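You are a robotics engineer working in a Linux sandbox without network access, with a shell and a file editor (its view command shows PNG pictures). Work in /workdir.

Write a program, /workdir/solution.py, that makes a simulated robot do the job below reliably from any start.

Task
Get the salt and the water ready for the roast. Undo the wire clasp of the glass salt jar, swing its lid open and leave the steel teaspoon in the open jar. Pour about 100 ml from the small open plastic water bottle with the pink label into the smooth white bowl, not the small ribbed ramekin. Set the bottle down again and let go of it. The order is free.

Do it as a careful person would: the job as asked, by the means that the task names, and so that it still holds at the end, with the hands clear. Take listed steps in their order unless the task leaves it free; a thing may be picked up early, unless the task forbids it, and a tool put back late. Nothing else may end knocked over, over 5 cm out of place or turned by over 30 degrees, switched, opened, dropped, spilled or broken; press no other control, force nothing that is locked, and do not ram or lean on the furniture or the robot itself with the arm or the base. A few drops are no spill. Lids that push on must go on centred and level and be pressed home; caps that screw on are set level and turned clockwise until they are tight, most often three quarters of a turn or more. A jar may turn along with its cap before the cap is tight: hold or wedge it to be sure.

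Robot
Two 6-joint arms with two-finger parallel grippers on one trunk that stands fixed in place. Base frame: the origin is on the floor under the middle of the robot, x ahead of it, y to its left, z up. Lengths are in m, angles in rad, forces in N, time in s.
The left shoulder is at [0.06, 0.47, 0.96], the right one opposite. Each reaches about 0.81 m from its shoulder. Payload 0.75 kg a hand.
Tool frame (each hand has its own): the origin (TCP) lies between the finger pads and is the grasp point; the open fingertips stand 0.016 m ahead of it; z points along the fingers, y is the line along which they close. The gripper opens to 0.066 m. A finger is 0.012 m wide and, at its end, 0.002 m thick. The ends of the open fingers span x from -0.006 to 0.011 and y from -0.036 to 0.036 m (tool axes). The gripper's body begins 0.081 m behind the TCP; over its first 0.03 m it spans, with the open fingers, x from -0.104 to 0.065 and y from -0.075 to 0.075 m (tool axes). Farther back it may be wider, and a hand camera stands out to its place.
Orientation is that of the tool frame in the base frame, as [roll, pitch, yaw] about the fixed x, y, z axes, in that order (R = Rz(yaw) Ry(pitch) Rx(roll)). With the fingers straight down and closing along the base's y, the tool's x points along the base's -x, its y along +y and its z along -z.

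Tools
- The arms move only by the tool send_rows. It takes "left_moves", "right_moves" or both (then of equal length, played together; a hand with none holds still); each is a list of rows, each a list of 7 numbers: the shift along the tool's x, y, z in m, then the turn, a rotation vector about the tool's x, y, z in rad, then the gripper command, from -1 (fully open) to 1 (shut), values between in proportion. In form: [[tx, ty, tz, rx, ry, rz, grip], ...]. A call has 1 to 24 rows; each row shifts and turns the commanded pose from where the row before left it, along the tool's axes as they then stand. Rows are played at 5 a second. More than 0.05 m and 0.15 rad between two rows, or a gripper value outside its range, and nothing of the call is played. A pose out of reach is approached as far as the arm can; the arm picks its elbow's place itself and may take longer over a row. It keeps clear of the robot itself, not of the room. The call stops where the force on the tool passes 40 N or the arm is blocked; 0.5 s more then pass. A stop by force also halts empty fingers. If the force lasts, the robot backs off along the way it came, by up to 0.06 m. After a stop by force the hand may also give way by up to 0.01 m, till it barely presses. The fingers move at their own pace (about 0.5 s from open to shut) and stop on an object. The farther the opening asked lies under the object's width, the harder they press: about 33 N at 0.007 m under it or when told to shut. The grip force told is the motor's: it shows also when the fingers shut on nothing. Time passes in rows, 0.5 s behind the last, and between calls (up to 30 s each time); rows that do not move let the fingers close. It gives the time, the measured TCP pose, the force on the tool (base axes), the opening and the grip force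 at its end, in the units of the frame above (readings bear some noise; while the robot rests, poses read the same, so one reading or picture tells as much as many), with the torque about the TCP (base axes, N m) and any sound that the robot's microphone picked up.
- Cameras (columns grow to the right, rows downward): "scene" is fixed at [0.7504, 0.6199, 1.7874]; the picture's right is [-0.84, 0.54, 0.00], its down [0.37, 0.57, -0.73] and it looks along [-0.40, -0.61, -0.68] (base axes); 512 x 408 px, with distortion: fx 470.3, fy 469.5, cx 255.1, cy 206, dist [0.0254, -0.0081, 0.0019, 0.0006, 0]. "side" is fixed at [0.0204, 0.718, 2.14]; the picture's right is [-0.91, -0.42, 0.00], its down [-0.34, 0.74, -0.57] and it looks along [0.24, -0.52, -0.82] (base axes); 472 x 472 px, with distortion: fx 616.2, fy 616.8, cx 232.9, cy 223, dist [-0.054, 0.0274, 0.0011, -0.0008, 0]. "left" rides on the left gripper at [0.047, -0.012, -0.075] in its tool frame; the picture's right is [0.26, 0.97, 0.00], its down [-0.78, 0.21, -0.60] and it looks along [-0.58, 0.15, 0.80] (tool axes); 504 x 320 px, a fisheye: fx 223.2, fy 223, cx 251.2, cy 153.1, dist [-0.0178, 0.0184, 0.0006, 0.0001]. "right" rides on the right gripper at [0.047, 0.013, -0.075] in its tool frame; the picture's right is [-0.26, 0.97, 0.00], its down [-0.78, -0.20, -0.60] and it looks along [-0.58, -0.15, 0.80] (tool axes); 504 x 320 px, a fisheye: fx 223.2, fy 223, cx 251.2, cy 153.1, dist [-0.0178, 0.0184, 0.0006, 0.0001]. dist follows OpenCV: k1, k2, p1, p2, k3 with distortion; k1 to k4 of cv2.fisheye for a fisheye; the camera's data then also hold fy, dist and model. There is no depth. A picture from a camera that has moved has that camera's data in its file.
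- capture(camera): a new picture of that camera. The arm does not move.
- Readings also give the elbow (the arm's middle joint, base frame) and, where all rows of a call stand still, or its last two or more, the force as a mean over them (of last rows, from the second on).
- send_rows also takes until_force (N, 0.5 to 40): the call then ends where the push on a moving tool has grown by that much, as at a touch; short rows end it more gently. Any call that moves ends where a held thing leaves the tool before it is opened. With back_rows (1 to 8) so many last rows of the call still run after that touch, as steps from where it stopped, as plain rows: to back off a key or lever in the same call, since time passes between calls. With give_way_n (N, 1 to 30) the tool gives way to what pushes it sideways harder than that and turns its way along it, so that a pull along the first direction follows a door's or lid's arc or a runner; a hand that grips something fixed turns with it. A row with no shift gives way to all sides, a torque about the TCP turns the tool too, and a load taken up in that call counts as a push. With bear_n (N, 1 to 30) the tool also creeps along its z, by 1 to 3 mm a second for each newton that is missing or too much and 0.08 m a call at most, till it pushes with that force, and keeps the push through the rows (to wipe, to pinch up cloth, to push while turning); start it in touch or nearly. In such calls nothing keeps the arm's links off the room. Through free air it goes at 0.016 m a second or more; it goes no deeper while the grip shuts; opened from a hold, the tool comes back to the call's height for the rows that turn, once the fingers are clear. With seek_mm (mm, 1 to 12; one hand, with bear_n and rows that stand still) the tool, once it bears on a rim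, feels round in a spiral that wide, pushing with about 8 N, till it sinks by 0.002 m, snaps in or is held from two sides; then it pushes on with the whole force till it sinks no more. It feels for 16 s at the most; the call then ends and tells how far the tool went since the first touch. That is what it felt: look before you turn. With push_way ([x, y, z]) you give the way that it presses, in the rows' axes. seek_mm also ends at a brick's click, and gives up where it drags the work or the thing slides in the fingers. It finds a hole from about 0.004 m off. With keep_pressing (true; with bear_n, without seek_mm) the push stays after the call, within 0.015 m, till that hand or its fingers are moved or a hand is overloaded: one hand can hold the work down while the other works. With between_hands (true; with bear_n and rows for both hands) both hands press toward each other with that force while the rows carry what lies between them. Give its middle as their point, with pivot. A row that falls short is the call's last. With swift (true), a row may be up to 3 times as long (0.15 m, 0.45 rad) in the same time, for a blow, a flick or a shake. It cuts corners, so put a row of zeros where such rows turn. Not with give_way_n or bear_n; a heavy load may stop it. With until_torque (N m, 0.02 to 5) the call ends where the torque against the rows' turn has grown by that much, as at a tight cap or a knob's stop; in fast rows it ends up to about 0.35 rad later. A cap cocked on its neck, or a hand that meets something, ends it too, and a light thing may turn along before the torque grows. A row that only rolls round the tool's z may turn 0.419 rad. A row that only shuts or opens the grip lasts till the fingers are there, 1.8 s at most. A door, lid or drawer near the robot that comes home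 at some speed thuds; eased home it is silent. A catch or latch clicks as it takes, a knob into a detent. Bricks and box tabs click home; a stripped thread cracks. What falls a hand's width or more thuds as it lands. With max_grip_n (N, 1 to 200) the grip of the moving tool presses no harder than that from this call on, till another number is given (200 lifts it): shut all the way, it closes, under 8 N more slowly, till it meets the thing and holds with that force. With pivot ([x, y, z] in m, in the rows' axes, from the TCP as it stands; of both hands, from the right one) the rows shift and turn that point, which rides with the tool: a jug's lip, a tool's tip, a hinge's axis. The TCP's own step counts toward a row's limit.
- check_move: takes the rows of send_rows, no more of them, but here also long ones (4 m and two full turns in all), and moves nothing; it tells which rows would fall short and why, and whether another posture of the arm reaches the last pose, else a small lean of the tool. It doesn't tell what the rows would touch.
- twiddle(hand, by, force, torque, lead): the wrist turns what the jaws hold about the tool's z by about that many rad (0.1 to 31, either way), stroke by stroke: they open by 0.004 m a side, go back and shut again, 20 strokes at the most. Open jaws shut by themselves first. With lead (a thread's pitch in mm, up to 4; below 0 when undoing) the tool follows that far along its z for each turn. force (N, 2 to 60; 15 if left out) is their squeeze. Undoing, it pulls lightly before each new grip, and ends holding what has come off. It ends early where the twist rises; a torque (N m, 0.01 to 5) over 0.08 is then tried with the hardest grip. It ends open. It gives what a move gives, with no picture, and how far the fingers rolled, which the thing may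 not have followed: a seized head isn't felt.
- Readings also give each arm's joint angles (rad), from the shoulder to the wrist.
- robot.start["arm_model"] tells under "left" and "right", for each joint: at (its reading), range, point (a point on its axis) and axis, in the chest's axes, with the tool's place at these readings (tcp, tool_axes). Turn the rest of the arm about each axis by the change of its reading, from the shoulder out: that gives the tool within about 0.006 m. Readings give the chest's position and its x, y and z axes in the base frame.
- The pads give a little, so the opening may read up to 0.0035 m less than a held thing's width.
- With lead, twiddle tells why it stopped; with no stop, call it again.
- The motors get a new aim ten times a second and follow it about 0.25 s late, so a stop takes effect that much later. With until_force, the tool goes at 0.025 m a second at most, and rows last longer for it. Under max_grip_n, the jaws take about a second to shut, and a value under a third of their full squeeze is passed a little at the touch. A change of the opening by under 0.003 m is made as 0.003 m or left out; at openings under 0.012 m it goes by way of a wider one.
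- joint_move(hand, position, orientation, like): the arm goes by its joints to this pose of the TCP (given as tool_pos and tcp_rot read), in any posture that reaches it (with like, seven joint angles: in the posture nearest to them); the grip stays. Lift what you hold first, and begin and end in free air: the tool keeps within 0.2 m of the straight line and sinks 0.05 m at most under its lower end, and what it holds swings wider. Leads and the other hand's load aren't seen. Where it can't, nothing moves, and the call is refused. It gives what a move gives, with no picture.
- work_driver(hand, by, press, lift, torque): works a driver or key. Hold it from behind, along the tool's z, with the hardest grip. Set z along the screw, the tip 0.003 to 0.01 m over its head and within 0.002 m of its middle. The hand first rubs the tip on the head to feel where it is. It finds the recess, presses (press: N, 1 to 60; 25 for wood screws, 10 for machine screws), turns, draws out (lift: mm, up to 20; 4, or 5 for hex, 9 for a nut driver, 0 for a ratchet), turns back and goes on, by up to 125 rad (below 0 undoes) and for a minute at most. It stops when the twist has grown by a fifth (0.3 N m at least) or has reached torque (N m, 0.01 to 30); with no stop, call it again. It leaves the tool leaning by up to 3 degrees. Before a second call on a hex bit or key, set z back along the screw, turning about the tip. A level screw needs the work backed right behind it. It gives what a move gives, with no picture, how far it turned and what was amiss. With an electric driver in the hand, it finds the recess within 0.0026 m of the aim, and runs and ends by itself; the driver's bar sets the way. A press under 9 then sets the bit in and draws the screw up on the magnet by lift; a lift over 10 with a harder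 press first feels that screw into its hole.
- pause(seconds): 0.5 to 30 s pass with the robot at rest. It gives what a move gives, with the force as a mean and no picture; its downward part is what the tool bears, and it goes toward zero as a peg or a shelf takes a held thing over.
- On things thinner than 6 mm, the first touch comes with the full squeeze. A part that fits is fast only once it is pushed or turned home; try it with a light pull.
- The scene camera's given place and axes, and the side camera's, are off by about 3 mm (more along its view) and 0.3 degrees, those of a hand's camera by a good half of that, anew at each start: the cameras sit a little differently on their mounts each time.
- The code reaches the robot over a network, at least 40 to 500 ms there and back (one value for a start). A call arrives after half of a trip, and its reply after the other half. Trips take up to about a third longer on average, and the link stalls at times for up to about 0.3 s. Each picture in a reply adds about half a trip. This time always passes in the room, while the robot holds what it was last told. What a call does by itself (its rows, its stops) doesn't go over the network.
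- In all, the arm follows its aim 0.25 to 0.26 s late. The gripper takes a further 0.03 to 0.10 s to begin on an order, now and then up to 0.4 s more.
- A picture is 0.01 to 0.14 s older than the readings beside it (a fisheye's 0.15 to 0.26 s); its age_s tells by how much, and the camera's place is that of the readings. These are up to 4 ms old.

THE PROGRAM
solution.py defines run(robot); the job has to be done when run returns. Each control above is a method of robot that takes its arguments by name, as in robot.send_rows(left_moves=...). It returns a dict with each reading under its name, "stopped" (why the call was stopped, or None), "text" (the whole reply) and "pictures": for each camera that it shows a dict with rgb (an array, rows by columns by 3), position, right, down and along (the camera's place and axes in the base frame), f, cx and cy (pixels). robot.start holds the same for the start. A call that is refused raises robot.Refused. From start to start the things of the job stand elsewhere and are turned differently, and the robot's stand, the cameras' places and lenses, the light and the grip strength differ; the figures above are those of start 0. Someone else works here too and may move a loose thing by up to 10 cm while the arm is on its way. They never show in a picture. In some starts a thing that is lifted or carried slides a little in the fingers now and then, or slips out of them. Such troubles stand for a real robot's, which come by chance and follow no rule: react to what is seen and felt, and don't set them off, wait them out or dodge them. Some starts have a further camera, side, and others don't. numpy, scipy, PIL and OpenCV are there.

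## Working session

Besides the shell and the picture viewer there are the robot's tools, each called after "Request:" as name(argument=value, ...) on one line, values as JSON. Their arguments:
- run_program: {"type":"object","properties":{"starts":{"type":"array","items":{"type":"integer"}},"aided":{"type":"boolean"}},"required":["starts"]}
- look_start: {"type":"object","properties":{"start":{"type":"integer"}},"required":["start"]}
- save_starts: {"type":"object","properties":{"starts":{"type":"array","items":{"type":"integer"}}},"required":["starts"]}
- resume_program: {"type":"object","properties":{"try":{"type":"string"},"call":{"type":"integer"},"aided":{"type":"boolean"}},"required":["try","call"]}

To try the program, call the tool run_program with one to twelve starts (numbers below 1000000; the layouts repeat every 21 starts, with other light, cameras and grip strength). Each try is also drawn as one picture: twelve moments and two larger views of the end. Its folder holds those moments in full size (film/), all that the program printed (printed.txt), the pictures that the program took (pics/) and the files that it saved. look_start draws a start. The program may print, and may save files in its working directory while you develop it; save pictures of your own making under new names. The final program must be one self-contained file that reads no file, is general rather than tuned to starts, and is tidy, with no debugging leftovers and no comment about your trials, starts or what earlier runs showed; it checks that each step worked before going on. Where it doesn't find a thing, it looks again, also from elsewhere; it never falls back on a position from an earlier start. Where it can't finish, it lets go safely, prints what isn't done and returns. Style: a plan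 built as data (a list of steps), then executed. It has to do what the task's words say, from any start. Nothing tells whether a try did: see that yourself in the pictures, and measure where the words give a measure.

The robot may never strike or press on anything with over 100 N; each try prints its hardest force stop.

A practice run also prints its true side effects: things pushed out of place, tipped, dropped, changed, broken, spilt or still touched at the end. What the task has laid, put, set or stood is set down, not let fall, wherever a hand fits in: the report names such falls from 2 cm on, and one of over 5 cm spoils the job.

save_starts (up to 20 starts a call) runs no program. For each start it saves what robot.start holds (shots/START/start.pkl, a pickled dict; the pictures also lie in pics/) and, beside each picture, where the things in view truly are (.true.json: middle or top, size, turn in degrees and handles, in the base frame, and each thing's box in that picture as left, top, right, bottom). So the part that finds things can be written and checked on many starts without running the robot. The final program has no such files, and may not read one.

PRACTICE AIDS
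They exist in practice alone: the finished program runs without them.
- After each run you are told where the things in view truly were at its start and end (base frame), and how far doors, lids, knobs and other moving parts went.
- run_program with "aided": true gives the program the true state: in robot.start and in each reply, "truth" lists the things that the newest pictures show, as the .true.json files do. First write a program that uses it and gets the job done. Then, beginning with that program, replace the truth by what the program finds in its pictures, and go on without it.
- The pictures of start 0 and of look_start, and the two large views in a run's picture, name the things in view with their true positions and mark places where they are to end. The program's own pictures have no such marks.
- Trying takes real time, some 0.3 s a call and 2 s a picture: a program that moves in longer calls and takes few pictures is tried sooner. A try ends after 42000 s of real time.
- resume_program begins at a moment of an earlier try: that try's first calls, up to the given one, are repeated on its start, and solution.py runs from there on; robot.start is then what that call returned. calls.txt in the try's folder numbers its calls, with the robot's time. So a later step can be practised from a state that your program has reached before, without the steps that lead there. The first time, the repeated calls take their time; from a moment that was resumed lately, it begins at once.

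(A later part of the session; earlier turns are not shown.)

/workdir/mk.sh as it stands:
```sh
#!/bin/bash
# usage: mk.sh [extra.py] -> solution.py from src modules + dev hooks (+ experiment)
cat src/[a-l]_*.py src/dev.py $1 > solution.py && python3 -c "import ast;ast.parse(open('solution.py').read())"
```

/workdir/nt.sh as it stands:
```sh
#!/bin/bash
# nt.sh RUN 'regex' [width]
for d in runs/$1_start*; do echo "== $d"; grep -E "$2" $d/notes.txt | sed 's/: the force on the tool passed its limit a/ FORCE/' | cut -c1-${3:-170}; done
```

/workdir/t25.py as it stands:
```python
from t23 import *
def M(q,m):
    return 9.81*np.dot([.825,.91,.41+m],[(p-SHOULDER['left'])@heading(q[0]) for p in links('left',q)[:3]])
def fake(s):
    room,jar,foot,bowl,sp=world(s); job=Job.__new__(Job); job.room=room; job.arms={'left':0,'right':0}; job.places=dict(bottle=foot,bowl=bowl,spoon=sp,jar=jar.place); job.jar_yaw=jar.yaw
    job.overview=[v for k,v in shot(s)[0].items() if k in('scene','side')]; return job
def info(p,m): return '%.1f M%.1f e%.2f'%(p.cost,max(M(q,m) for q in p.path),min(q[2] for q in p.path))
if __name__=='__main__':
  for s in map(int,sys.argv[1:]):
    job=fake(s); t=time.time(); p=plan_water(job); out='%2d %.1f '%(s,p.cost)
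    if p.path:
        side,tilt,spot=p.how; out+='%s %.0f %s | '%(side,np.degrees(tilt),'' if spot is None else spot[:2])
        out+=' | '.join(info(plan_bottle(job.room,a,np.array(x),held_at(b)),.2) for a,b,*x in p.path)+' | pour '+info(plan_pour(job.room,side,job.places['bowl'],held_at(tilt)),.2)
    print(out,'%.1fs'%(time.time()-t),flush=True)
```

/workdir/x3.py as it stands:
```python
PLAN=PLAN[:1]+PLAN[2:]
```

```bash
cd /workdir && cat src/k_spoon.py && cat src/l_run.py && cat t43.py
```

```text
# ---------------------------------------------------------------- the spoon

SPOON_GAPS, RELAY_COST = (0.0009, 0.013), 1.0


def spoon_spots(job):
    """Poses in which the spoon can be laid on the bare counter, well away from other things."""
    others = np.vstack([v for k, v in job.room.things.items() if k != "counter"])
    spots = [spot for spot in bare_spots(job.overview, 0.06)[::2]
             if apart(np.array([[*spot, TABLE + 0.04, 0.07]]), others) > 0.015]
    return [np.r_[spot, TABLE, yaw] for spot in spots for yaw in degrees(*range(0, 360, 45))]


def plan_spoon(job):
    """The arm that stands the spoon in the jar and, where that helps, an arm that first lays it at a better spot."""
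    room, spoon = job.room, job.places["spoon"]
    standing = {side: then_standing(room, side, job.jar) for side in job.arms}
    direct = cheapest([(0.2 * (side != job.arm.side), (side, None, None)) for side in job.arms],
                      lambda how: plan_pinch(room, how[0], spoon, standing[how[0]])[:2])
    if direct.cost < RELAY_COST + 0.5:
        return direct
    taking, first = min((plan_pinch(room, side, spoon, lambda how: 0).cost, side) for side in job.arms)
    least, second = min((min(standing[side](how) for _, how in PINCHES), side) for side in job.arms)
    if direct.cost <= RELAY_COST + taking + least:
        return direct

    def judge(how):
        cost, path, _ = plan_pinch(room, second, how[2], standing[second])
        if path:
            cost += plan_pinch(room, first, spoon, then_laying(room, first, how[2])).cost
        return cost - taking - least, path

    def remoteness(spot):
        return 3 * sum(max(np.linalg.norm(spot[:3] - SHOULDER[side]) - 0.5, 0) for side in (first, second))

    relay = cheapest([(RELAY_COST + taking + least + remoteness(spot) / 2, (second, first, spot))
                      for spot in sorted(spoon_spots(job), key=remoteness)[:160]], judge)
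    return min(direct, relay, key=lambda plan: plan.cost)


def check_spoon(job):
    if not SPOON_GAPS[0] < job.arm.read("finger_gap") < SPOON_GAPS[1]:
        raise Trouble("the spoon is not in the fingers")


def take_spoon(job, sequel):
    job.locate("spoon")
    arm, spoon = job.arm, job.places["spoon"]
    plan = need(plan_pinch(job.room, arm.side, spoon, sequel), "take the spoon")
    note("pinch", plan.cost, np.degrees(plan.how[:3]), plan.how[3])
    job.go(plan.path[0])
    arm.settle(*pinch_poses(spoon, *plan.how)[0])
    spoon, score = fit_spoon([arm.look()], spoon, 0.006)
    note("spoon at hand", spoon, score, spoon - job.places["spoon"])
    if score < 0.25:
        raise Trouble("the spoon is no longer where it was seen")
    job.put("spoon", spoon)
    _, (p, axes), raised = pinch_poses(spoon, *plan.how)
    arm.set_grip(opening(SPOON_GAP))
    arm.move(p + 0.008 * UP, axes, step=0.01, within=0.0008)
    for depth in (0.002, 0.005, 0.008):
        arm.follow([(p - depth * UP, axes)], step=0.003, rest=2)
        if arm.pose()[0][2] > p[2] - depth + 0.0035:
            break
    note("down", depth, arm.pose()[0] - p, arm.read("contact_force"))
    arm.set_grip(SHUT, 6, max_grip_n=200)
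    note("gap", arm.read("finger_gap") * 1000)
    check_spoon(job)
    job.load, job.held, job.pinch = "spoon", spoon_in_hand(spoon, arm.pose()), plan.how
    arm.move(*raised, step=0.01, within=0.005)
    check_spoon(job)


def lay_spoon(job, spot):
    arm = job.arm
    _, path = judge_pinch(job.room, arm.side, spot, job.pinch)
    if path is None:
        raise Trouble("there is no free way to lay the spoon down")
    over, (p, axes), _ = pinch_poses(spot, *job.pinch)
    job.go(path[-1])
    job.put("spoon", spot)
    check_spoon(job)
    arm.move(p + 0.008 * UP, axes, step=0.01)
    arm.follow([(p, axes)], step=0.003, rest=2)
    arm.set_grip(opening(SPOON_GAP), 4)
    job.load = None
    arm.move(*over, step=0.01, within=0.005)


def lower_spoon(job):
    """Stand the held spoon in the jar, once the jar is seen to be where it was."""
    arm = job.arm
    views = job.views_of(job.jar.point(MOUTH), 0.22, [(75, 0)])
    check_spoon(job)
    note("jar before spoon", views and fit_open_jar(views, job.places["jar"], 0.008), job.places["jar"])
    if views and fit_open_jar(views, job.places["jar"], 0.008)[1] < 0.2:
        raise Trouble("the jar is no longer where it was seen")
    plan = need(plan_stand(job.room, arm.side, job.jar, job.held), "stand the spoon in the jar")
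    note("stand", plan.cost, plan.how)
    (over, deep, down), away = stand_poses(job.held, job.jar, *plan.how)
    job.go(plan.path[0])
    arm.settle(*over)
    check_spoon(job)
    arm.move(*deep, step=0.01, within=0.003)
    arm.follow([down], step=0.005, rest=2)
    note("in", arm.pose()[0] - down[0], arm.read("contact_force"))
    check_spoon(job)
    arm.set_grip(opening(LET_GO_GAP), 5)
    job.load = None
    arm.move(*away, step=0.01, within=0.005)


def spoon_in_jar(job):
    job.room.things["spoon"] = posts(job.places["jar"], 0.06, job.places["jar"][2] + 0.025)
    score = leaning_spoon(job.locate("jar"), job.places["jar"])
    note("leaning", score)
    del job.room.things["spoon"]
    return score > 0.155


def stand_spoon(job):
    if job.load == "spoon":
        lay_spoon(job, job.places["spoon"])
    side, helper, spot = need(plan_spoon(job), "take the spoon to the jar").how
    note("spoon plan", side, helper, spot)
    if helper:
        job.use(helper)
        take_spoon(job, then_laying(job.room, helper, spot))
        lay_spoon(job, spot)
    job.use(side)
    if job.studied != side:
        study_jar(job)
    take_spoon(job, then_standing(job.room, side, job.jar))
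    lower_spoon(job)
    if not spoon_in_jar(job):
        raise Trouble("the spoon does not show in the jar")


# ---------------------------------------------------------------- the plan

def clear_hands(job):
    set_bottle_down(job)
    if job.load == "spoon":
        lay_spoon(job, job.places["spoon"])
    job.park()


Step = collections.namedtuple("Step", "name do tries needs")
PLAN = [
    Step("look round the counter", look_round, 2, None),
    Step("pour 100 ml of water into the white bowl", pour_water, 4, look_round),
    Step("set the bottle down", set_bottle_down, 3, look_round),
    Step("undo the clasp", undo_clasp, 4, set_bottle_down),
    Step("swing the lid open", open_lid, 4, undo_clasp),
    Step("leave the teaspoon in the jar", stand_spoon, 5, open_lid),
    Step("take the hands away", clear_hands, 3, None),
]


def recover(job):
    """After trouble: know what the hand still holds, and draw it back."""
    arm, job.studied = job.arm, None
    if job.load and arm.read("finger_gap") < {"bottle": 0.02, "spoon": SPOON_GAPS[0]}[job.load]:
        job.load = None
    if job.load is None:
        arm.set_grip(OPEN if arm.read("finger_gap") > 0.04 else min(arm.grip, opening(SPOON_GAP)))
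    job.back_off()


def run(robot):
    job, done = Job(robot), {None}
    for step in PLAN:
        trouble = "an earlier step is not done"
        for _ in range(step.tries if step.needs in done else 0):
            try:
                note("STEP", step.name)
                step.do(job)
                done.add(step.do)
                break
            except (Trouble, robot.Refused) as error:
                trouble = error
                note("TROUBLE", error)
                recover(job)
        if step.do not in done:
            print(f"Not done: {step.name} ({trouble}).")
from t25 import *
for s in map(int,sys.argv[1:]):
    job=fake(s); job.clasp,job.lid=CLASP_DOWN,LID_OPEN; job.put('jar',job.places['jar']); job.arm=type('A',(),dict(side='left')); t=time.time(); p=plan_spoon(job)
    print(s,'%.2f'%p.cost,p.how,job.places['spoon'],len(spoon_spots(job))//8,'%.1fs'%(time.time()-t),flush=True)
```

```bash
cd /workdir && cat src/j_jar.py && sed -n 1,293p src/g_plan.py
```

```text
# ---------------------------------------------------------------- the jar

CLASP_CLEAR, LID_STAYS = degrees(95, 95)


def study_clasp(job, views):
    place = job.places["jar"]
    yaw = find_clasp(views, place, 0.0) if job.jar_yaw is None else job.jar_yaw
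    for _ in range(3):
        loop = Jar(place, yaw).point(CLASP_PIVOT + [0.015, 0, 0.015])
        front = np.degrees(wrap(yaw - bearing(SHOULDER[job.arm.side] - loop)))
        views = views + job.views_of(loop, 0.17, [(50, front - 60), (50, front + 60)])
        fits = [fit_clasp(views, place, guess) for guess in (yaw, *(find_clasp(views, place, a) for a in (0.0, 0.9, 2.3)))]
        (found, angle), score = max(fits, key=lambda f: f[1] + 0.03 * np.cos(f[0][0] - yaw))
        note("clasp", np.degrees([found, angle]), score)
        if score > 0.16 and abs(wrap(found - yaw)) < 0.6:
            job.jar_yaw, job.clasp, job.lid = found, angle, 0.0
            return
        yaw = found
    raise Trouble("the clasp is not to be seen")


def study_lid(job, views):
    place = job.places["jar"]
    if job.jar_yaw is not None:
        seal = job.jar.point(LID_HINGE + rot_y(-LID_OPEN) @ (SEAL_MIDDLE - LID_HINGE))
        front = np.degrees(wrap(job.jar_yaw - bearing(SHOULDER[job.arm.side] - seal)))
        views = views + job.views_of(seal, 0.2, [(65, front)])
    (yaw, angle), score = fit_lid(views, place)
    note("lid", np.degrees([yaw, angle]), score)
    if score < 0.12:
        raise Trouble("the lid is not to be seen")
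    job.jar_yaw, job.lid = yaw, angle


def study_jar(job):
    """Fit the jar, and its clasp or its open lid, in close views from the working hand."""
    views = job.locate("jar")
    (study_lid if is_open(views, job.places["jar"]) else study_clasp)(job, views)
    job.put("jar", job.places["jar"])
    job.studied = job.arm.side


def best_arm(job, planner):
    """The side whose arm does a move best, and its plan."""
    plans = {side: planner(job.room, side, job.jar) for side in job.arms}
    side = min(plans, key=lambda s: plans[s].cost + 0.3 * (s != job.arm.side))
    note("arms", {s: (p.cost, p.how) for s, p in plans.items()})
    return side, plans[side]


def go_to_jar(job, planner, what):
    """Bring the arm that does a move best to its beginning. Returns how the move is to be done."""
    side, plan = best_arm(job, planner)
    need(plan, what)
    if side != job.studied:
        job.use(side)
        study_jar(job)
        plan = need(planner(job.room, side, job.jar), what)
    job.go(plan.path[0])
    job.studied = None
    if "jar" in job.keep_track():
        raise Trouble("the jar has been moved")
    return plan.how


def spread_clasp(job):
    """Wedge the shut fingertips between lid and clasp and open them, so that the jar takes no push."""
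    how = go_to_jar(job, plan_spread, "reach the clasp")
    arm = job.arm
    arm.settle(*spread_poses(job.jar, *how)[0][0])
    place, score = fit_gap(arm.look(), job.jar, job.clasp)
    note("jar at hand", place, score, (place - job.places["jar"]) @ job.jar.axes)
    if score < 0.3:
        raise Trouble("the jar is no longer where it was seen")
    job.put("jar", place)
    arm.set_grip(SHUT, 5, max_grip_n=200)
    for shift, enough in ((0.0, 0.003), (-0.002, 0.003), (0.002, 0.004), (0.0, 0.007)):
        (_, entry, pressed), spread, off = spread_poses(Jar(job.jar.point([shift, 0, 0]), job.jar_yaw), *how)
        arm.move(*entry, step=0.006, within=0.0008)
        arm.follow([pressed], step=0.004, rest=2)
        note("wedged", shift, (arm.pose()[0] - pressed[0] - WEDGE_PRESS * UP) @ job.jar.axes, arm.read("finger_gap") * 1000)
        if (arm.pose()[0] - pressed[0])[2] - WEDGE_PRESS < enough:
            break
    else:
        raise Trouble("the fingertips do not get in behind the clasp")
    for gap, pose in zip(SPREAD_GAPS, spread):
        arm.grip = opening(gap)
        arm.follow([pose], rest=3)
        note("spread", arm.read("finger_gap") * 1000, arm.read("grasp_force"), (arm.pose()[0] - pose[0] - WEDGE_PRESS * UP) @ job.jar.axes)
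    arm.grip = opening(SPREAD_GAPS[-2])
    arm.follow(off[:1], rest=2)
    arm.follow(off[1:], step=0.008)


def sweep_clasp(job, planner):
    """Push the loose clasp down, out of the lid's way."""
    how = go_to_jar(job, planner, "push the clasp down")
    arm, (above, *arc, off, away) = job.arm, sweep_poses(job.jar, *how)
    arm.settle(*above)
    _, score = fit_shut_jar([arm.look()], job.places["jar"], 0.008)
    note("jar at hand", _, score)
    if score < 0.13:
        raise Trouble("the jar is no longer where it was seen")
    arm.set_grip(SHUT, 5)
    arm.move(*arc[0], step=0.008)
    arm.follow(arc[1:], step=0.005)
    note("swept", (arm.pose()[0] - arc[-1][0]) @ job.jar.axes)
    arm.follow([off, away], step=0.01)
    study_jar(job)


def undo_clasp(job):
    if job.studied is None:
        job.use(min(job.arms, key=lambda side: np.linalg.norm(job.places["jar"] - SHOULDER[side])))
        study_jar(job)
    if job.clasp < CLASP_UNDONE and not job.lid:
        spread_clasp(job)
        study_jar(job)
    if job.clasp < CLASP_UNDONE and not job.lid:
        raise Trouble("the clasp is still shut")


def clear_clasp(job):
    """Get the clasp out of the lid's way, where a hand can reach it."""
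    planner = functools.partial(plan_sweep, begin=max(job.clasp - 0.45, 0.12))
    if job.clasp < CLASP_CLEAR and not job.lid and best_arm(job, planner)[1].path:
        sweep_clasp(job, planner)


def hook_lid(job):
    """Lift the lid by its wire nose with the lower finger, till it falls open against the upper one."""
    how = go_to_jar(job, plan_hook, "reach the lid")
    arm, (enter, lift, leave) = job.arm, hook_poses(job.jar, *how)
    arm.settle(*enter[0])
    arm.set_grip(opening(HOOK_GAP))
    arm.move(*enter[1], step=0.01, within=0.0008)
    arm.follow(enter[2:], step=0.005)
    note("under", (arm.pose()[0] - enter[-1][0]) @ job.jar.axes, arm.read("contact_force"))
    job.lid = LID_OPEN
    job.put("jar", job.places["jar"])
    arm.follow(lift, step=0.008, turn=0.07, rest=3)
    note("lifted", (arm.pose()[0] - lift[-1][0]) @ job.jar.axes, arm.read("contact_force"))
    arm.follow(leave, step=0.01)


def open_lid(job):
    undo_clasp(job)
    clear_clasp(job)
    undo_clasp(job)
    if job.lid < LID_STAYS:
        hook_lid(job)
        study_jar(job)
    if job.lid < LID_STAYS:
        raise Trouble("the lid has not stayed open")


# ---------------------------------------------------------------- choosing how to do each move

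Plan = collections.namedtuple("Plan", "cost path how")
NO_PLAN = Plan(np.inf, None, None)


def cheapest(options, judge):
    """The best plan. Options are (cost, how), and judge(how) adds the cost of the arm's way."""
    best = NO_PLAN
    for cost, how in sorted(options, key=lambda option: option[0]):
        if cost >= best.cost - 0.05:
            break
        more, path = judge(how)
        if cost + more < best.cost:
            best = Plan(cost + more, path, how)
    return best


def degrees(*values):
    return np.radians(values)


class Jar:
    """The jar's place and the bearing of its clasp. Its own axes have x toward the clasp."""

    def __init__(self, place, yaw):
        self.place, self.yaw, self.axes = place, yaw, rot_z(yaw)

    def point(self, local):
        return self.place + np.asarray(local) @ self.axes.T

    def tool(self, tip, axes, spot=FINGERTIP):
        """The pose that puts a spot of the tool at tip, with tip and axes given in the jar's axes."""
        return self.point(tip - axes @ spot), self.axes @ axes

    def furnish(self, room, clasp, lid):
        """Enter the jar in the room, with its clasp and its lid swung out by these angles."""
        loop = self.point(CLASP_PIVOT + np.outer([0.3, 0.65, 1], rot_y(clasp) @ (CLASP_TOP - CLASP_PIVOT)))
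        plate = np.vstack([circle((0, 0), 0.037, -0.006, 12), [[0, 0, -0.006], [0.049, 0, -0.006]]])
        plate = self.point(LID_HINGE + (plate - LID_HINGE) @ rot_y(-lid).T)
        room.things["jar"] = (posts(circle(self.place, 0.042, 0, 24), 0.007, self.place[2] + MOUTH[2]) if lid
                              else posts(self.place, JAR_RADIUS - 0.001, self.place[2]))
        room.things["clasp"] = posts(loop, CLASP_HALF_WIDTH, loop[:, 2] + 0.003, loop[:, 2] - 0.01)
        room.things["lid"] = posts(plate, 0.011, plate[:, 2] + 0.008, plate[:, 2] - 0.012)


CLASP_UNDONE, CLASP_DOWN, LID_OPEN = degrees(20, 125, 125)
SPREAD_GAPS, WEDGE_PRESS = (0.01, 0.018, 0.026, 0.034), 0.0025
AT_THE_JAR = {"jar": -0.003, "clasp": ANY, "lid": ANY}


def over_clasp(lean, slant, roll):
    """Tool axes, in the jar's axes, with the hand slanted to one side and leaning in over the lid."""
    return rot([slant, 0, 0]) @ rot_y(-lean) @ tilted(0, 0, roll)


LID_EDGE = np.vstack([circle((0, 0), LID_RADIUS, z, 72) for z in (LID_TOP, LID_TOP - 0.007)])
LID_NOSE = np.array([[x, y, -0.0075] for x in (0.047, 0.051, 0.055) for y in (-0.006, 0, 0.006)])
CLASP_INSIDE = np.linspace(*np.swapaxes(CLASP_WIRES, 0, 1), 7).reshape(-1, 3) - [0.0014, 0, 0]


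@functools.cache
def wedge_seat(*how):
    """Where the shut fingertips best go between lid and clasp, in the jar's axes, and the cost of a poor hold."""
    axes, sprung = over_clasp(*how), swung(CLASP_INSIDE, CLASP_UNDONE)

    def meet(points, tips, outward, near=0.008):
        """The room between the wedge and the points, and how far its face overlaps the near ones."""
        x, y, z = np.moveaxis((points - tips[:, None]) @ axes + FINGERTIP * [1, 0, 0], -1, 0)
        overlap = np.minimum(-z, np.minimum(x + 0.001 - 0.36 * z, 0.0095 - 0.19 * z - x))
        aside = (y * np.sign(axes[0, 1]) * outward if outward else np.abs(y)) - 0.002 + 0.36 * np.minimum(z, 0)
        return np.maximum(aside, -overlap).min(1), np.where(aside < near, overlap, -1).max(1)

    def score(tips):
        rooms, overlaps = zip(meet(LID_EDGE, tips, -1), meet(CLASP_INSIDE, tips, 1), meet(LID_NOSE, tips, 0))
        room, overlap = np.min(rooms, 0), np.min([*overlaps[:2], meet(sprung, tips, 1, 1.0)[1]], 0)
        return 500 * (np.minimum(overlap, 0.006) + room) + 2000 * np.minimum(room, 0.001) - 100 * np.abs(tips[:, 1] - 0.006 * axes[1, 2])

    seat, value = climb(score, [0.053, 0, 0], [0.006, 0.012, 0.008], 7, 3)
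    return seat, 1.5 * max(6 - value, 0)


def spread_poses(jar, *how):
    """Ways of the fingertips: shut in between lid and clasp, outward as they open, and off the way they came."""
    axes, seat = over_clasp(*how), wedge_seat(*how)[0]
    outward, entry = axes[:, 1] * np.sign(axes[0, 1]), seat - 0.014 * axes[:, 2]
    wedge = [entry + 0.03 * UP, entry, seat - WEDGE_PRESS * UP]
    spread = [wedge[-1] + outward * (gap / 2 - 0.001) for gap in SPREAD_GAPS]
    off = [seat + outward * (SPREAD_GAPS[-2] / 2 + 0.002) - back * axes[:, 2] for back in (0, 0.04)]
    return [[jar.tool(tip, axes) for tip in way] for way in (wedge, spread, off)]


def plan_spread(room, side, jar):
    """A slanted wedge tends to squeeze the jar away sideways, so the hand is kept as upright as the arm allows."""
    def judge(how):
        wedge, spread, off = spread_poses(jar, *how)
        return room.judge(side, [wedge[0], wedge[-1], spread[-1], off[-1]], gap=0.0, touch={**AT_THE_JAR, "jar": ANY})

    hows = itertools.product(degrees(*range(-20, 31, 5)), degrees(*range(-60, 61, 5)), degrees(-90, 90))
    return cheapest([(wedge_seat(*how)[1] + 4 * how[1] ** 2, how) for how in hows], judge)


def sweep_poses(jar, begin, lean, slant, roll, end):
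    """The way of the shut fingertips round the clasp's pivot, between these angles."""
    axes = over_clasp(lean, slant, roll)
    arc = [CLASP_PIVOT + rot_y(a) @ [0, 0.005 * np.sin(slant), 0.038] for a in np.linspace(begin, end, 6)]
    off = arc[-1] + rot_y(end) @ [-0.012, 0, 0.004]
    return [jar.tool(tip, axes) for tip in (arc[0] + 0.03 * UP, *arc, off, off - 0.03 * axes[:, 2] + 0.015 * UP)]


def plan_sweep(room, side, jar, begin):
    return cheapest([(((lean + 0.15) / 0.8) ** 2 + 0.3 * slant**2 + 2 * (2.36 - end), (begin, lean, slant, roll, end))
                     for lean in degrees(*range(-30, 51, 10)) for slant in degrees(*range(-75, 76, 15))
                     for roll in degrees(0, -90, 90, 180) for end in degrees(135, 120, 105, 90)],
                    lambda how: room.judge(side, sweep_poses(jar, *how), gap=0.0, touch={**AT_THE_JAR, "jar": 0.001}))


HOOK_GAP, NOSE_UNDERSIDE = 0.035, -0.0115


def hook_poses(jar, turn, tilt, roll, share):
    """Ways of the open fingers: the lower one in under the lid's nose, round the hinge, and off.

    The hand comes from turn aside of the front, and turns by this share of the lid's angle.
    """
    axes = tilted(np.pi + turn, tilt, roll)
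    pad = FINGERTIP + [0, -np.sign(axes[2, 1]) * HOOK_GAP / 2, 0]
    side = np.sin(turn)
    tip = np.array([0.052 + 0.005 * abs(side) + 0.02 * max(abs(turn) - 1.5, 0), -0.009 * side,
                    NOSE_UNDERSIDE - (0.007 + 0.009 * abs(side)) / np.tan(tilt)])
    under = tip - 0.005 * UP
    enter = [jar.tool(under - axes[:, 2] * back, axes, pad) for back in (0.04, 0.018, 0.0)]
    end = np.radians(105 + 8 * share)
    lift = [jar.tool(LID_HINGE + rot_y(-a) @ (tip - LID_HINGE), rot_y(-a * share) @ axes, pad)
            for a in np.linspace(0, end, 9)]
    p, last = lift[-1]
    off = jar.axes @ rot_y(-LID_OPEN)[:, 0] * 0.012 * share
    return enter, lift, [(p + off - last[:, 2] * back, last) for back in (0.005, 0.04)]


def plan_hook(room, side, jar):
    def judge(how):
        enter, lift, leave = hook_poses(jar, *how)
        return room.judge(side, [enter[0], enter[-1], *lift[1:], leave[-1]], gap=HOOK_GAP, touch=AT_THE_JAR)

    return cheapest([(((tilt - 1.3) / 0.35) ** 2 + 1.5 * (1 - share) + 0.5 * abs(abs(turn) - 1.2) + 3 * max(abs(turn) - 1.45, 0),
                      (turn, tilt, roll, share))
                     for turn in degrees(*range(-110, 111, 10)) for tilt in degrees(55, 65, 75, 85)
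                     for roll in degrees(-90, 90) for share in (1, 0.75, 0.5, 0.25, 0)], judge)


GRIP_TILTS = degrees(64, 70, 76)
STEEPEST_POUR, BOTTLE_MASS = np.radians(98), 0.2


def bottle_posts(foot):
    return np.vstack([posts(foot, LABEL_RADIUS, TABLE + 0.125), posts(foot, 0.018, TABLE + MOUTH_Z)])


def bottle_balls(held):
    heights, radii = np.array([0.018, 0.045, 0.075, 0.105, 0.135, 0.155]), [0.032, 0.031, 0.031, 0.03, 0.02, 0.015]
    return np.column_stack([held.foot + np.outer(heights, held.axis), radii])


def held_at(tilt):
    up = tilted(0, tilt)[2]
    return Held(np.array([0.004, 0, 0.002]) - GRIP_HEIGHT * up, up)


def holding(held, foot, axes):
    """The tool's pose that puts the held bottle at foot with these axes: z up the bottle, x away from the hand."""
    ahead = unit([0, 0, 1] - held.axis * held.axis[2])
    tool = axes @ np.array([ahead, np.cross(held.axis, ahead), held.axis])
    return foot - tool @ held.foot, tool


def bottle_poses(held, foot, azimuth):
    """The hand before the standing bottle, round it, and with the bottle raised."""
    p, axes = holding(held, foot, rot_z(azimuth))
    return [(p - 0.065 * axes[:, 2], axes), (p, axes), (p + 0.05 * UP, axes)]


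def plan_bottle(room, side, foot, held):
    """How to take the bottle from this place, or to set it down there."""
    straight = bearing(foot - SHOULDER[side])
    return cheapest([(0.3 * abs(turn), straight + turn) for turn in degrees(*range(-120, 121, 10))],
                    lambda azimuth: room.judge(side, bottle_poses(held, foot, azimuth), BOTTLE_MASS, touch={"bottle": ANY}))


def pour_pose(held, bowl, how, tilt):
    """The bottle tilted toward the bowl, its mouth short of the middle and its side just over the rim."""
    azimuth, spin, short, lift = how
    axes = rot_z(azimuth) @ rot_y(tilt) @ rot_z(spin)
    middle = bowl - heading(azimuth) * (MOUTH_Z - GRIP_HEIGHT + short) + (0.044 + lift + 0.045 * np.cos(tilt) ** 2) * UP
    return holding(held, middle - GRIP_HEIGHT * axes[:, 2], axes)


def plan_pour(room, side, bowl, held):
    def judge(how):
        poses = [pour_pose(held, bowl, how, tilt) for tilt in np.linspace(0, STEEPEST_POUR, 7)]
        return room.judge(side, poses, BOTTLE_MASS * 0.6, gap=0.056, load=bottle_balls(held),
                          touch={"bowl": 0.008, "bottle": ANY})

    return cheapest([(0.6 * (np.pi / 2 - abs(spin)) + 40 * (short - 0.015) + 40 * lift, (azimuth, spin, short, lift))
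                     for azimuth in degrees(*range(0, 360, 10)) for spin in degrees(-90, -70, -50, 50, 70, 90)
                     for short in (0.015, 0.03) for lift in (0, 0.015, 0.035)], judge)


SPOON_GAP, LET_GO_GAP = 0.023, 0.016
JAR_FLOOR = -0.137  # from the jar's place; the spoon sinks through the salt down to it


def pinch_poses(spoon, pitch, cant, roll, along):
    """The hand over the spoon's handle and round it, with the fingertips just off the counter."""
    axes = rot_z(spoon[3]) @ rot([cant, 0, 0]) @ tilted(0, pitch, roll)
    tip = spoon[:3] + rot_z(spoon[3]) @ [along, 0, 0.009] + axes[:, 2] * 0.005
    p = tip - axes @ FINGERTIP
    p = p + axes[:, 2] / axes[2, 2] * (spoon[2] + 0.001 - placed(finger_balls(0.008), p, axes)[:, 2].min())
    return [(p - 0.03 * axes[:, 2] + 0.015 * UP, axes), (p, axes), (p + 0.06 * UP, axes)]


def spoon_in_hand(spoon, pose):
    """The spoon's tip and its axes (x toward the tip) in tool axes."""
    p, axes = pose
    return (spoon[:3] + rot_z(spoon[3]) @ SPOON[-1] - p) @ axes, axes.T @ rot_z(spoon[3])


def spoon_balls(grip):
    tip, axes = grip
    return np.column_stack([tip - np.outer([0.012, 0.028, 0.055, 0.085, 0.11, 0.135], axes[:, 0]),
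                            [0.012, 0.015, 0.006, 0.006, 0.006, 0.006]])


def stand_poses(grip, jar, azimuth, lean, spin, short):
    """The spoon over the jar's mouth, and this far short of its floor with the tip leaning toward the azimuth."""
    tip, axes = grip
    tool = rot_z(azimuth) @ rot_y(np.pi - lean) @ rot_z(spin) @ rot_y(-np.pi / 2) @ axes.T
    over = jar.point(MOUTH + 0.025 * UP) + heading(azimuth) * 0.02 * np.tan(lean)
    down = jar.point([0, 0, JAR_FLOOR + short]) + heading(azimuth) * 0.052 * np.tan(lean)
    poses = [(spot - tool @ tip, tool) for spot in (over, 0.2 * over + 0.8 * down, down)]
    return poses, (poses[-1][0] - 0.035 * tool[:, 2] + 0.015 * UP, tool)


STANDS = [(1.5 * abs(lean - 0.4) + 0.1 * abs(spin) + 50 * (short - 0.016), (azimuth, lean, spin, short))
          for azimuth in degrees(*range(0, 360, 24)) for lean in degrees(8, 16, 23)
          for spin in degrees(*range(-180, 180, 20)) for short in (0.016, 0.026, 0.036, 0.046)]


def plan_stand(room, side, jar, grip):
    def judge(how):
        way, off = stand_poses(grip, jar, *how)
        if not postures(side, *way[0]) or apart(placed(finger_balls(LET_GO_GAP), *way[-1]), room.things["jar"]) < 0.004:
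            return np.inf, None
        cost, path = room.judge(side, [way[0], way[-1], off], gap=LET_GO_GAP, touch={"jar": 0.004})
        if path and room.clearance(side, path[:2], 0.006, spoon_balls(grip), {"jar": ANY}).min() < 0.006:
            return np.inf, None
        return cost, path

    return cheapest(STANDS, judge)


PINCHES = [(0.8 * (pitch - 0.2) ** 2 + (cant / 0.3) ** 2 + cost, (pitch, cant, roll, along))
           for pitch in degrees(*range(-50, 51, 10)) for cant in degrees(0, -10, 10, -20, 20, -30, 30, -40, 40)
           for roll in (0, np.pi) for along, cost in ((-0.031, 0), (-0.012, 0.3), (0.012, 0.6))]


def judge_pinch(room, side, spoon, how):
    return room.judge(side, pinch_poses(spoon, *how), gap=SPOON_GAP, touch={"counter": ANY, "jar": 0.005})


def plan_pinch(room, side, spoon, sequel):
    """How to take the spoon. sequel(how) is the cost of what the arm is to do with it then."""
    def judge(how):
        cost, path = judge_pinch(room, side, spoon, how)
        return (cost + sequel(how), path) if path else (cost, path)

    return cheapest(PINCHES, judge)


def then_standing(room, side, jar):
    @functools.cache
    def cost(pitch, roll, along):
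        spoon = np.zeros(4)
        grip = spoon_in_hand(spoon, pinch_poses(spoon, pitch, 0, roll, along)[1])
        return plan_stand(room, side, jar, grip).cost if along < 0 else np.inf

    return lambda how: cost(how[0], *how[2:])


def then_laying(room, side, place):
    return lambda how: judge_pinch(room, side, place, how)[0]
```

```bash
cd /workdir && ./mk.sh x3.py && (timeout 500 python3 t43.py 0 3 5 8 11 19 2>&1 | cut -c1-220 | head -20)
```

```text
0 0.33 ('right', None, None) [0.372  0.078  0.89   0.7854] 57 7.1s
3 0.11 ('left', None, None) [0.371 0.224 0.89  1.85 ] 5 0.9s
5 1.68 ('left', None, None) [ 0.458   0.082   0.89   -0.8203] 50 34.6s
8 0.16 ('left', None, None) [0.34   0.193  0.89   0.5061] 25 0.5s
11 2.85 ('left', None, None) [ 0.361  -0.021   0.89   -2.7925] 50 38.9s
19 2.99 ('right', None, None) [ 0.406  -0.009   0.89    1.6406] 16 22.8s
```

Request:
run_program(starts=[26,29,22,32], aided=true)

```text
start 26: the program ran to its end; ended at 413 s after 342 calls; force stops 0; side effects: none; picture: runs/027_start26/film.png
truly, at the start (base frame, m): wire clasp middle [0.345, 0.03, 1.029], turned to 0.0 degrees (shut 0.0, open 150.0); salt jar lid middle [0.313, -0.017, 1.03], turned to -0.0 degrees (shut 0.0, open 125.0); teaspoon middle [0.458, 0.082, 0.897], turned -47.0 degrees; salt jar middle [0.313, -0.017, 0.954], turned 145.0 degrees; water bottle middle [0.365, 0.206, 0.971], turned -50.0 degrees; white bowl middle [0.675, 0.066, 0.925], turned 33.0 degrees; rosemary sprig middle [0.318, -0.423, 0.968], turned 165.0 degrees; tomato wedge middle [0.294, -0.487, 0.95], turned -65.0 degrees; tomato wedge middle [0.334, -0.482, 0.949], turned -5.0 degrees; white onion slice middle [0.283, -0.403, 0.959], turned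 -90.0 degrees; rosemary sprig middle [0.345, -0.448, 0.95], turned 126.0 degrees; red pepper strip middle [0.29, -0.43, 0.944], turned -9.0 degrees; potato chunk middle [0.263, -0.411, 0.953], turned 150.0 degrees; rosemary sprig middle [0.384, -0.479, 0.953], turned -64.0 degrees; potato chunk middle [0.289, -0.461, 0.929], turned -5.0 degrees; potato chunk middle [0.341, -0.52, 0.937], turned -99.0 degrees
truly, at the end (base frame, m): wire clasp middle [0.36, 0.041, 0.986], turned to 127.2 degrees (shut 0.0, open 150.0); salt jar lid middle [0.259, -0.092, 1.063], turned to 125.0 degrees (shut 0.0, open 125.0); teaspoon middle [0.32, -0.026, 0.978], turned 143.0 degrees; salt jar middle [0.314, -0.02, 0.954], turned 143.0 degrees; water bottle middle [0.365, 0.206, 0.971], turned -50.0 degrees; white bowl middle [0.675, 0.066, 0.925], turned 33.0 degrees; tomato wedge middle [0.294, -0.487, 0.95], turned -65.0 degrees; white onion slice middle [0.283, -0.403, 0.959], turned -90.0 degrees; rosemary sprig middle [0.318, -0.423, 0.968], turned 165.0 degrees; potato chunk middle [0.263, -0.411, 0.953], turned 150.0 degrees; red pepper strip middle [0.29, -0.43, 0.944], turned -9.0 degrees; tomato wedge middle [0.334, -0.482, 0.949], turned -5.0 degrees; potato chunk middle [0.289, -0.461, 0.929], turned -5.0 degrees; rosemary sprig middle [0.345, -0.448, 0.95], turned 126.0 degrees; pan handle middle [0.24, -0.427, 0.922], turned to -0.0 degrees (shut 0.0, open 95.0); green pepper strip middle [0.237, -0.336, 0.951], turned -23.0 degrees
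truly, parts that move: wire clasp turns from 0 (shut) to 150 (open) degrees: 0 at the start, 0 to 127.2 on the way, 127.2 at the end; salt jar lid turns from 0 (shut) to 125 (open) degrees: -0 at the start, -0 to 125 on the way, 125 at the end; pan handle turns from 0 (shut) to 95 (open) degrees: -0 at the start, -0 to -0 on the way, -0 at the end

start 29: the program ran to its end; ended at 563 s after 381 calls; force stops 0; side effects: none; picture: runs/027_start29/film.png
truly, at the start (base frame, m): wire clasp middle [0.321, -0.042, 1.029], turned to 0.0 degrees (shut 0.0, open 150.0); salt jar lid middle [0.352, 0.006, 1.03], turned to -0.0 degrees (shut 0.0, open 125.0); teaspoon middle [0.34, 0.193, 0.897], turned 29.0 degrees; salt jar middle [0.352, 0.006, 0.954], turned -33.0 degrees; water bottle middle [0.493, 0.261, 0.971], turned 7.0 degrees; white bowl middle [0.687, 0.089, 0.925], turned -86.0 degrees; rosemary sprig middle [0.318, -0.423, 0.968], turned 165.0 degrees; tomato wedge middle [0.294, -0.487, 0.95], turned -65.0 degrees; tomato wedge middle [0.334, -0.482, 0.949], turned -5.0 degrees; white onion slice middle [0.283, -0.403, 0.959], turned -90.0 degrees; rosemary sprig middle [0.345, -0.448, 0.95], turned 126.0 degrees; red pepper strip middle [0.29, -0.43, 0.944], turned -9.0 degrees; potato chunk middle [0.263, -0.411, 0.953], turned 150.0 degrees; rosemary sprig middle [0.384, -0.479, 0.953], turned -64.0 degrees; potato chunk middle [0.289, -0.461, 0.929], turned -5.0 degrees; potato chunk middle [0.341, -0.52, 0.937], turned -99.0 degrees
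truly, at the end (base frame, m): wire clasp middle [0.312, -0.053, 0.982], turned to 141.8 degrees (shut 0.0, open 150.0); salt jar lid middle [0.403, 0.082, 1.063], turned to 125.0 degrees (shut 0.0, open 125.0); teaspoon middle [0.362, 0.006, 0.979], turned -179.0 degrees; salt jar middle [0.352, 0.006, 0.954], turned -34.0 degrees; water bottle middle [0.493, 0.261, 0.971], turned 7.0 degrees; white bowl middle [0.687, 0.089, 0.925], turned -86.0 degrees; white onion slice middle [0.283, -0.403, 0.959], turned -90.0 degrees; tomato wedge middle [0.294, -0.487, 0.95], turned -65.0 degrees; rosemary sprig middle [0.318, -0.423, 0.968], turned 165.0 degrees; potato chunk middle [0.263, -0.411, 0.953], turned 150.0 degrees; red pepper strip middle [0.29, -0.43, 0.944], turned -9.0 degrees; tomato wedge middle [0.334, -0.482, 0.949], turned -5.0 degrees; potato chunk middle [0.289, -0.461, 0.929], turned -5.0 degrees; rosemary sprig middle [0.345, -0.448, 0.95], turned 126.0 degrees; pan handle middle [0.24, -0.427, 0.922], turned to -0.0 degrees (shut 0.0, open 95.0); green pepper strip middle [0.237, -0.336, 0.951], turned -23.0 degrees
truly, parts that move: wire clasp turns from 0 (shut) to 150 (open) degrees: 0 at the start, 0 to 141.8 on the way, 141.8 at the end; salt jar lid turns from 0 (shut) to 125 (open) degrees: -0 at the start, -0 to 125 on the way, 125 at the end; pan handle turns from 0 (shut) to 95 (open) degrees: -0 at the start, -0 to -0 on the way, -0 at the end

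start 22: the program ran to its end; ended at 812 s after 535 calls; force stops 0; side effects: none; picture: runs/027_start22/film.png
truly, at the start (base frame, m): wire clasp middle [0.454, -0.201, 1.029], turned to 0.0 degrees (shut 0.0, open 150.0); salt jar lid middle [0.478, -0.149, 1.03], turned to -0.0 degrees (shut 0.0, open 125.0); teaspoon middle [0.461, 0.04, 0.897], turned 120.0 degrees; salt jar middle [0.478, -0.149, 0.954], turned -25.0 degrees; water bottle middle [0.63, 0.018, 0.971], turned 37.0 degrees; white bowl middle [0.714, -0.177, 0.925], turned 101.0 degrees; potato chunk middle [0.38, -0.468, 0.963], turned -29.0 degrees; rosemary sprig middle [0.421, -0.447, 0.959], turned 14.0 degrees; potato chunk middle [0.321, -0.499, 0.97], turned -120.0 degrees; potato chunk middle [0.416, -0.447, 0.931], turned -54.0 degrees; potato chunk middle [0.341, -0.484, 0.936], turned 79.0 degrees; green pepper strip middle [0.464, -0.418, 0.939], turned 179.0 degrees; rosemary sprig middle [0.422, -0.478, 0.966], turned -92.0 degrees; potato chunk middle [0.376, -0.468, 0.93], turned 132.0 degrees; potato chunk middle [0.454, -0.437, 0.939], turned 109.0 degrees; red onion slice middle [0.377, -0.509, 0.952], turned 2.0 degrees
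truly, at the end (base frame, m): wire clasp middle [0.452, -0.216, 0.983], turned to 138.3 degrees (shut 0.0, open 150.0); salt jar lid middle [0.515, -0.064, 1.063], turned to 125.0 degrees (shut 0.0, open 125.0); teaspoon middle [0.476, -0.128, 0.98], turned -55.0 degrees; salt jar middle [0.48, -0.148, 0.954], turned -23.0 degrees; water bottle middle [0.63, 0.018, 0.971], turned 37.0 degrees; white bowl middle [0.714, -0.177, 0.925], turned 101.0 degrees; potato chunk middle [0.321, -0.499, 0.97], turned -120.0 degrees; green pepper strip middle [0.337, -0.536, 0.951], turned -23.0 degrees; potato chunk middle [0.38, -0.468, 0.963], turned -29.0 degrees; potato chunk middle [0.341, -0.484, 0.936], turned 79.0 degrees; red onion slice middle [0.377, -0.509, 0.952], turned 2.0 degrees; tomato wedge middle [0.348, -0.522, 0.928], turned 149.0 degrees; rosemary sprig middle [0.419, -0.518, 0.973], turned -146.0 degrees; rosemary sprig middle [0.422, -0.478, 0.966], turned -92.0 degrees; potato chunk middle [0.341, -0.551, 0.93], turned 170.0 degrees; green pepper strip middle [0.394, -0.531, 0.95], turned 172.0 degrees
truly, parts that move: wire clasp turns from 0 (shut) to 150 (open) degrees: 0 at the start, 0 to 138.3 on the way, 138.3 at the end; salt jar lid turns from 0 (shut) to 125 (open) degrees: -0 at the start, -0 to 125 on the way, 125 at the end; cutlery drawer slides from 0 (shut) to 400 (open) mm: 0 at the start, 0 to 0 on the way, 0 at the end

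start 32: the program ran to its end; ended at 403 s after 297 calls; force stops 0; side effects: none; picture: runs/027_start32/film.png
truly, at the start (base frame, m): wire clasp middle [0.347, -0.137, 1.029], turned to 0.0 degrees (shut 0.0, open 150.0); salt jar lid middle [0.404, -0.134, 1.03], turned to -0.0 degrees (shut 0.0, open 125.0); teaspoon middle [0.361, -0.021, 0.897], turned -160.0 degrees; salt jar middle [0.404, -0.134, 0.954], turned -87.0 degrees; water bottle middle [0.587, 0.086, 0.971], turned -95.0 degrees; white bowl middle [0.666, -0.074, 0.925], turned -67.0 degrees; water bottle cap middle [0.45, 0.27, 0.898], turned 180.0 degrees; potato chunk middle [0.33, -0.418, 0.963], turned -29.0 degrees; rosemary sprig middle [0.371, -0.397, 0.959], turned 14.0 degrees; potato chunk middle [0.271, -0.449, 0.97], turned -120.0 degrees; potato chunk middle [0.366, -0.397, 0.931], turned -54.0 degrees; green pepper strip middle [0.414, -0.368, 0.939], turned 179.0 degrees; rosemary sprig middle [0.372, -0.428, 0.966], turned -92.0 degrees; potato chunk middle [0.291, -0.434, 0.936], turned 79.0 degrees; potato chunk middle [0.326, -0.418, 0.93], turned 132.0 degrees; potato chunk middle [0.404, -0.387, 0.939], turned 109.0 degrees
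truly, at the end (base frame, m): wire clasp middle [0.335, -0.133, 0.981], turned to 142.7 degrees (shut 0.0, open 150.0); salt jar lid middle [0.497, -0.132, 1.063], turned to 125.0 degrees (shut 0.0, open 125.0); teaspoon middle [0.403, -0.144, 0.976], turned 85.0 degrees; salt jar middle [0.406, -0.132, 0.954], turned -89.0 degrees; water bottle middle [0.587, 0.086, 0.971], turned -95.0 degrees; white bowl middle [0.666, -0.074, 0.925], turned -67.0 degrees; potato chunk middle [0.271, -0.449, 0.97], turned -120.0 degrees; green pepper strip middle [0.287, -0.486, 0.951], turned -23.0 degrees; potato chunk middle [0.33, -0.418, 0.963], turned -29.0 degrees; red onion slice middle [0.327, -0.459, 0.952], turned 2.0 degrees; rosemary sprig middle [0.369, -0.468, 0.973], turned -146.0 degrees; potato chunk middle [0.291, -0.434, 0.936], turned 79.0 degrees; white onion slice middle [0.333, -0.553, 0.959], turned -90.0 degrees; tomato wedge middle [0.298, -0.472, 0.928], turned 149.0 degrees; green pepper strip middle [0.344, -0.481, 0.95], turned 172.0 degrees; potato chunk middle [0.313, -0.561, 0.953], turned 150.0 degrees
truly, parts that move: wire clasp turns from 0 (shut) to 150 (open) degrees: 0 at the start, 0 to 142.7 on the way, 142.7 at the end; salt jar lid turns from 0 (shut) to 125 (open) degrees: -0 at the start, -0 to 125 on the way, 125 at the end
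```

```bash
cd /workdir && ./nt.sh 027 'TROUBLE|wedged|spread |clasp \[|^.*gap |leaning|spoon plan|pinch|stand' 170 | head -120
```

```text
== runs/027_start22
0 v0 t0    truth clasp [0]
88 v28 t115 clasp [245.5 -1.304] 0.317
106 v30 t146 wedged 0.000 [-0.0004 -0.0003 -0.0024] 0.000
107 v30 t148    truth clasp [55.2]
107 v30 t148 spread 9.900 0.000 [0.0004 0.0006 -0.0024]
108 v30 t149 spread 17.900 0.000 [0.0006 0.0012 -0.0029]
109 v30 t151 spread 25.800 0.100 [0.0007 0.0007 -0.0041]
110 v30 t153 spread 33.400 0.100 [-0 0.0013 -0.0038]
138 v37 t187 clasp [247.4 53.82] 0.326
153 v39 t211    truth clasp [134.8]
154 v39 t213    truth clasp [138.3]
180 v46 t244 clasp [247.1 137.2] 0.256
221 v53 t305 spoon plan right left [0.52 0.12 0.89 0.7854]
237 v57 t354 pinch 1.625 [-30 -10 0] -0.031
253 v58 t380 gap 6.500
290 v62 t436 pinch 1.509 [50 0 0] -0.031
309 v63 t468 gap 0.000
309 v63 t468 TROUBLE the spoon is not in the fingers
311 v63 t471 spoon plan right None None
348 v73 t525 pinch 1.495 [50 0 0] -0.031
364 v74 t550 gap 0.000
364 v74 t550 TROUBLE the spoon is not in the fingers
366 v74 t554 spoon plan right None None
408 v84 t618 pinch 1.523 [50 0 0] -0.031
425 v85 t644 gap 0.000
425 v85 t644 TROUBLE the spoon is not in the fingers
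427 v85 t648 spoon plan right None None
467 v95 t709 pinch 1.469 [50 0 0] -0.031
484 v96 t735 gap 6.500
497 v97 t760 stand 0.298 (5.027 0.279 0.698 0.016)
530 v102 t806 leaning 0.181
== runs/027_start26
0 v0 t0    truth clasp [0]
91 v28 t93 clasp [55.08 -0.7448] 0.361
126 v35 t134 clasp [54.17 -1.304] 0.320
144 v37 t156 wedged 0.000 [-0.0008 -0.0002 -0.0031] 0.000
145 v37 t158    truth clasp [39.5]
145 v37 t158 spread 9.900 0.000 [0.001 -0.0017 -0.0046]
146 v37 t159 spread 17.800 0.200 [0.0008 -0.0022 -0.0046]
147 v37 t160    truth clasp [44.7]
147 v37 t160 spread 26.000 0.400 [0.0008 -0.0014 -0.0051]
148 v37 t162    truth clasp [62.8]
148 v37 t162 spread 34.000 0.000 [0.0005 -0.0017 -0.0051]
178 v44 t191 clasp [53 60.33] 0.442
193 v46 t213    truth clasp [125.9]
221 v53 t242 clasp [53.29 128.5] 0.425
264 v60 t292 spoon plan left None None
282 v64 t343 pinch 1.117 [10 -10 0] -0.031
298 v65 t363 gap 5.700
306 v66 t372 stand 0.691 (2.513 0.401 0.349 0.026)
338 v71 t409 leaning 0.210
== runs/027_start29
0 v0 t0    truth clasp [0]
87 v28 t124 clasp [236.5 -0.1862] 0.302
117 v35 t169 clasp [234.5 0] 0.277
129 v37 t189 wedged 0.000 [-0 0.0004 -0.0002] 0.000
130 v37 t191    truth clasp [32.8]
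130 v37 t191 spread 10.000 0.100 [0.0011 0.0001 -0.0012]
131 v37 t192 spread 17.800 0.000 [0.0009 0.0002 -0.0008]
132 v37 t194 spread 25.800 0.000 [0.0009 0.0003 -0.0013]
133 v37 t196    truth clasp [70.4]
133 v37 t196 spread 33.800 0.100 [0.001 0.0004 -0.0019]
162 v44 t234 clasp [236.2 67.59] 0.263
175 v46 t257    truth clasp [140]
201 v53 t292 clasp [235.2 141.7] 0.198
226 v60 t326 clasp [236.2 140.8] 0.285
264 v67 t386 spoon plan left None None
277 v71 t402 pinch 0.150 [20 0 0] -0.031
289 v72 t425 gap 6.800
290 v72 t428 TROUBLE the left hand was stopped on its way: stopped in row 8 (left hand): the held thing left the tool; the commanded pose is now the measured one
292 v72 t432 spoon plan left None None
329 v82 t479 pinch 0.184 [20 0 0] -0.031
340 v83 t500 gap 6.800
348 v84 t513 stand 0.207 (3.351 0.401 0.349 0.016)
376 v89 t554 leaning 0.220
== runs/027_start32
0 v0 t0    truth clasp [0]
86 v28 t100 clasp [182 0.9311] 0.267
101 v30 t124 wedged 0.000 [-0.0003 -0.0011 -0.0017] 0.000
102 v30 t125    truth clasp [55.3]
102 v30 t125 spread 9.800 0.100 [0.0004 -0.002 -0.0023]
103 v30 t127 spread 17.600 0.000 [-0 -0.0027 -0.0024]
104 v30 t128 spread 25.500 0.000 [-0.0001 -0.0027 -0.003]
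105 v30 t130 spread 33.500 0.000 [-0 -0.003 -0.0035]
130 v37 t156 clasp [180 53.63] 0.420
143 v39 t175    truth clasp [142.6]
167 v46 t201 clasp [182.7 141.7] 0.266
203 v53 t249 spoon plan left None None
237 v63 t314 pinch 2.931 [10 20 180] -0.031
248 v64 t338 gap 1.400
255 v65 t346 stand 1.160 (2.094 0.140 0.000 0.026)
293 v70 t397 leaning 0.197
```

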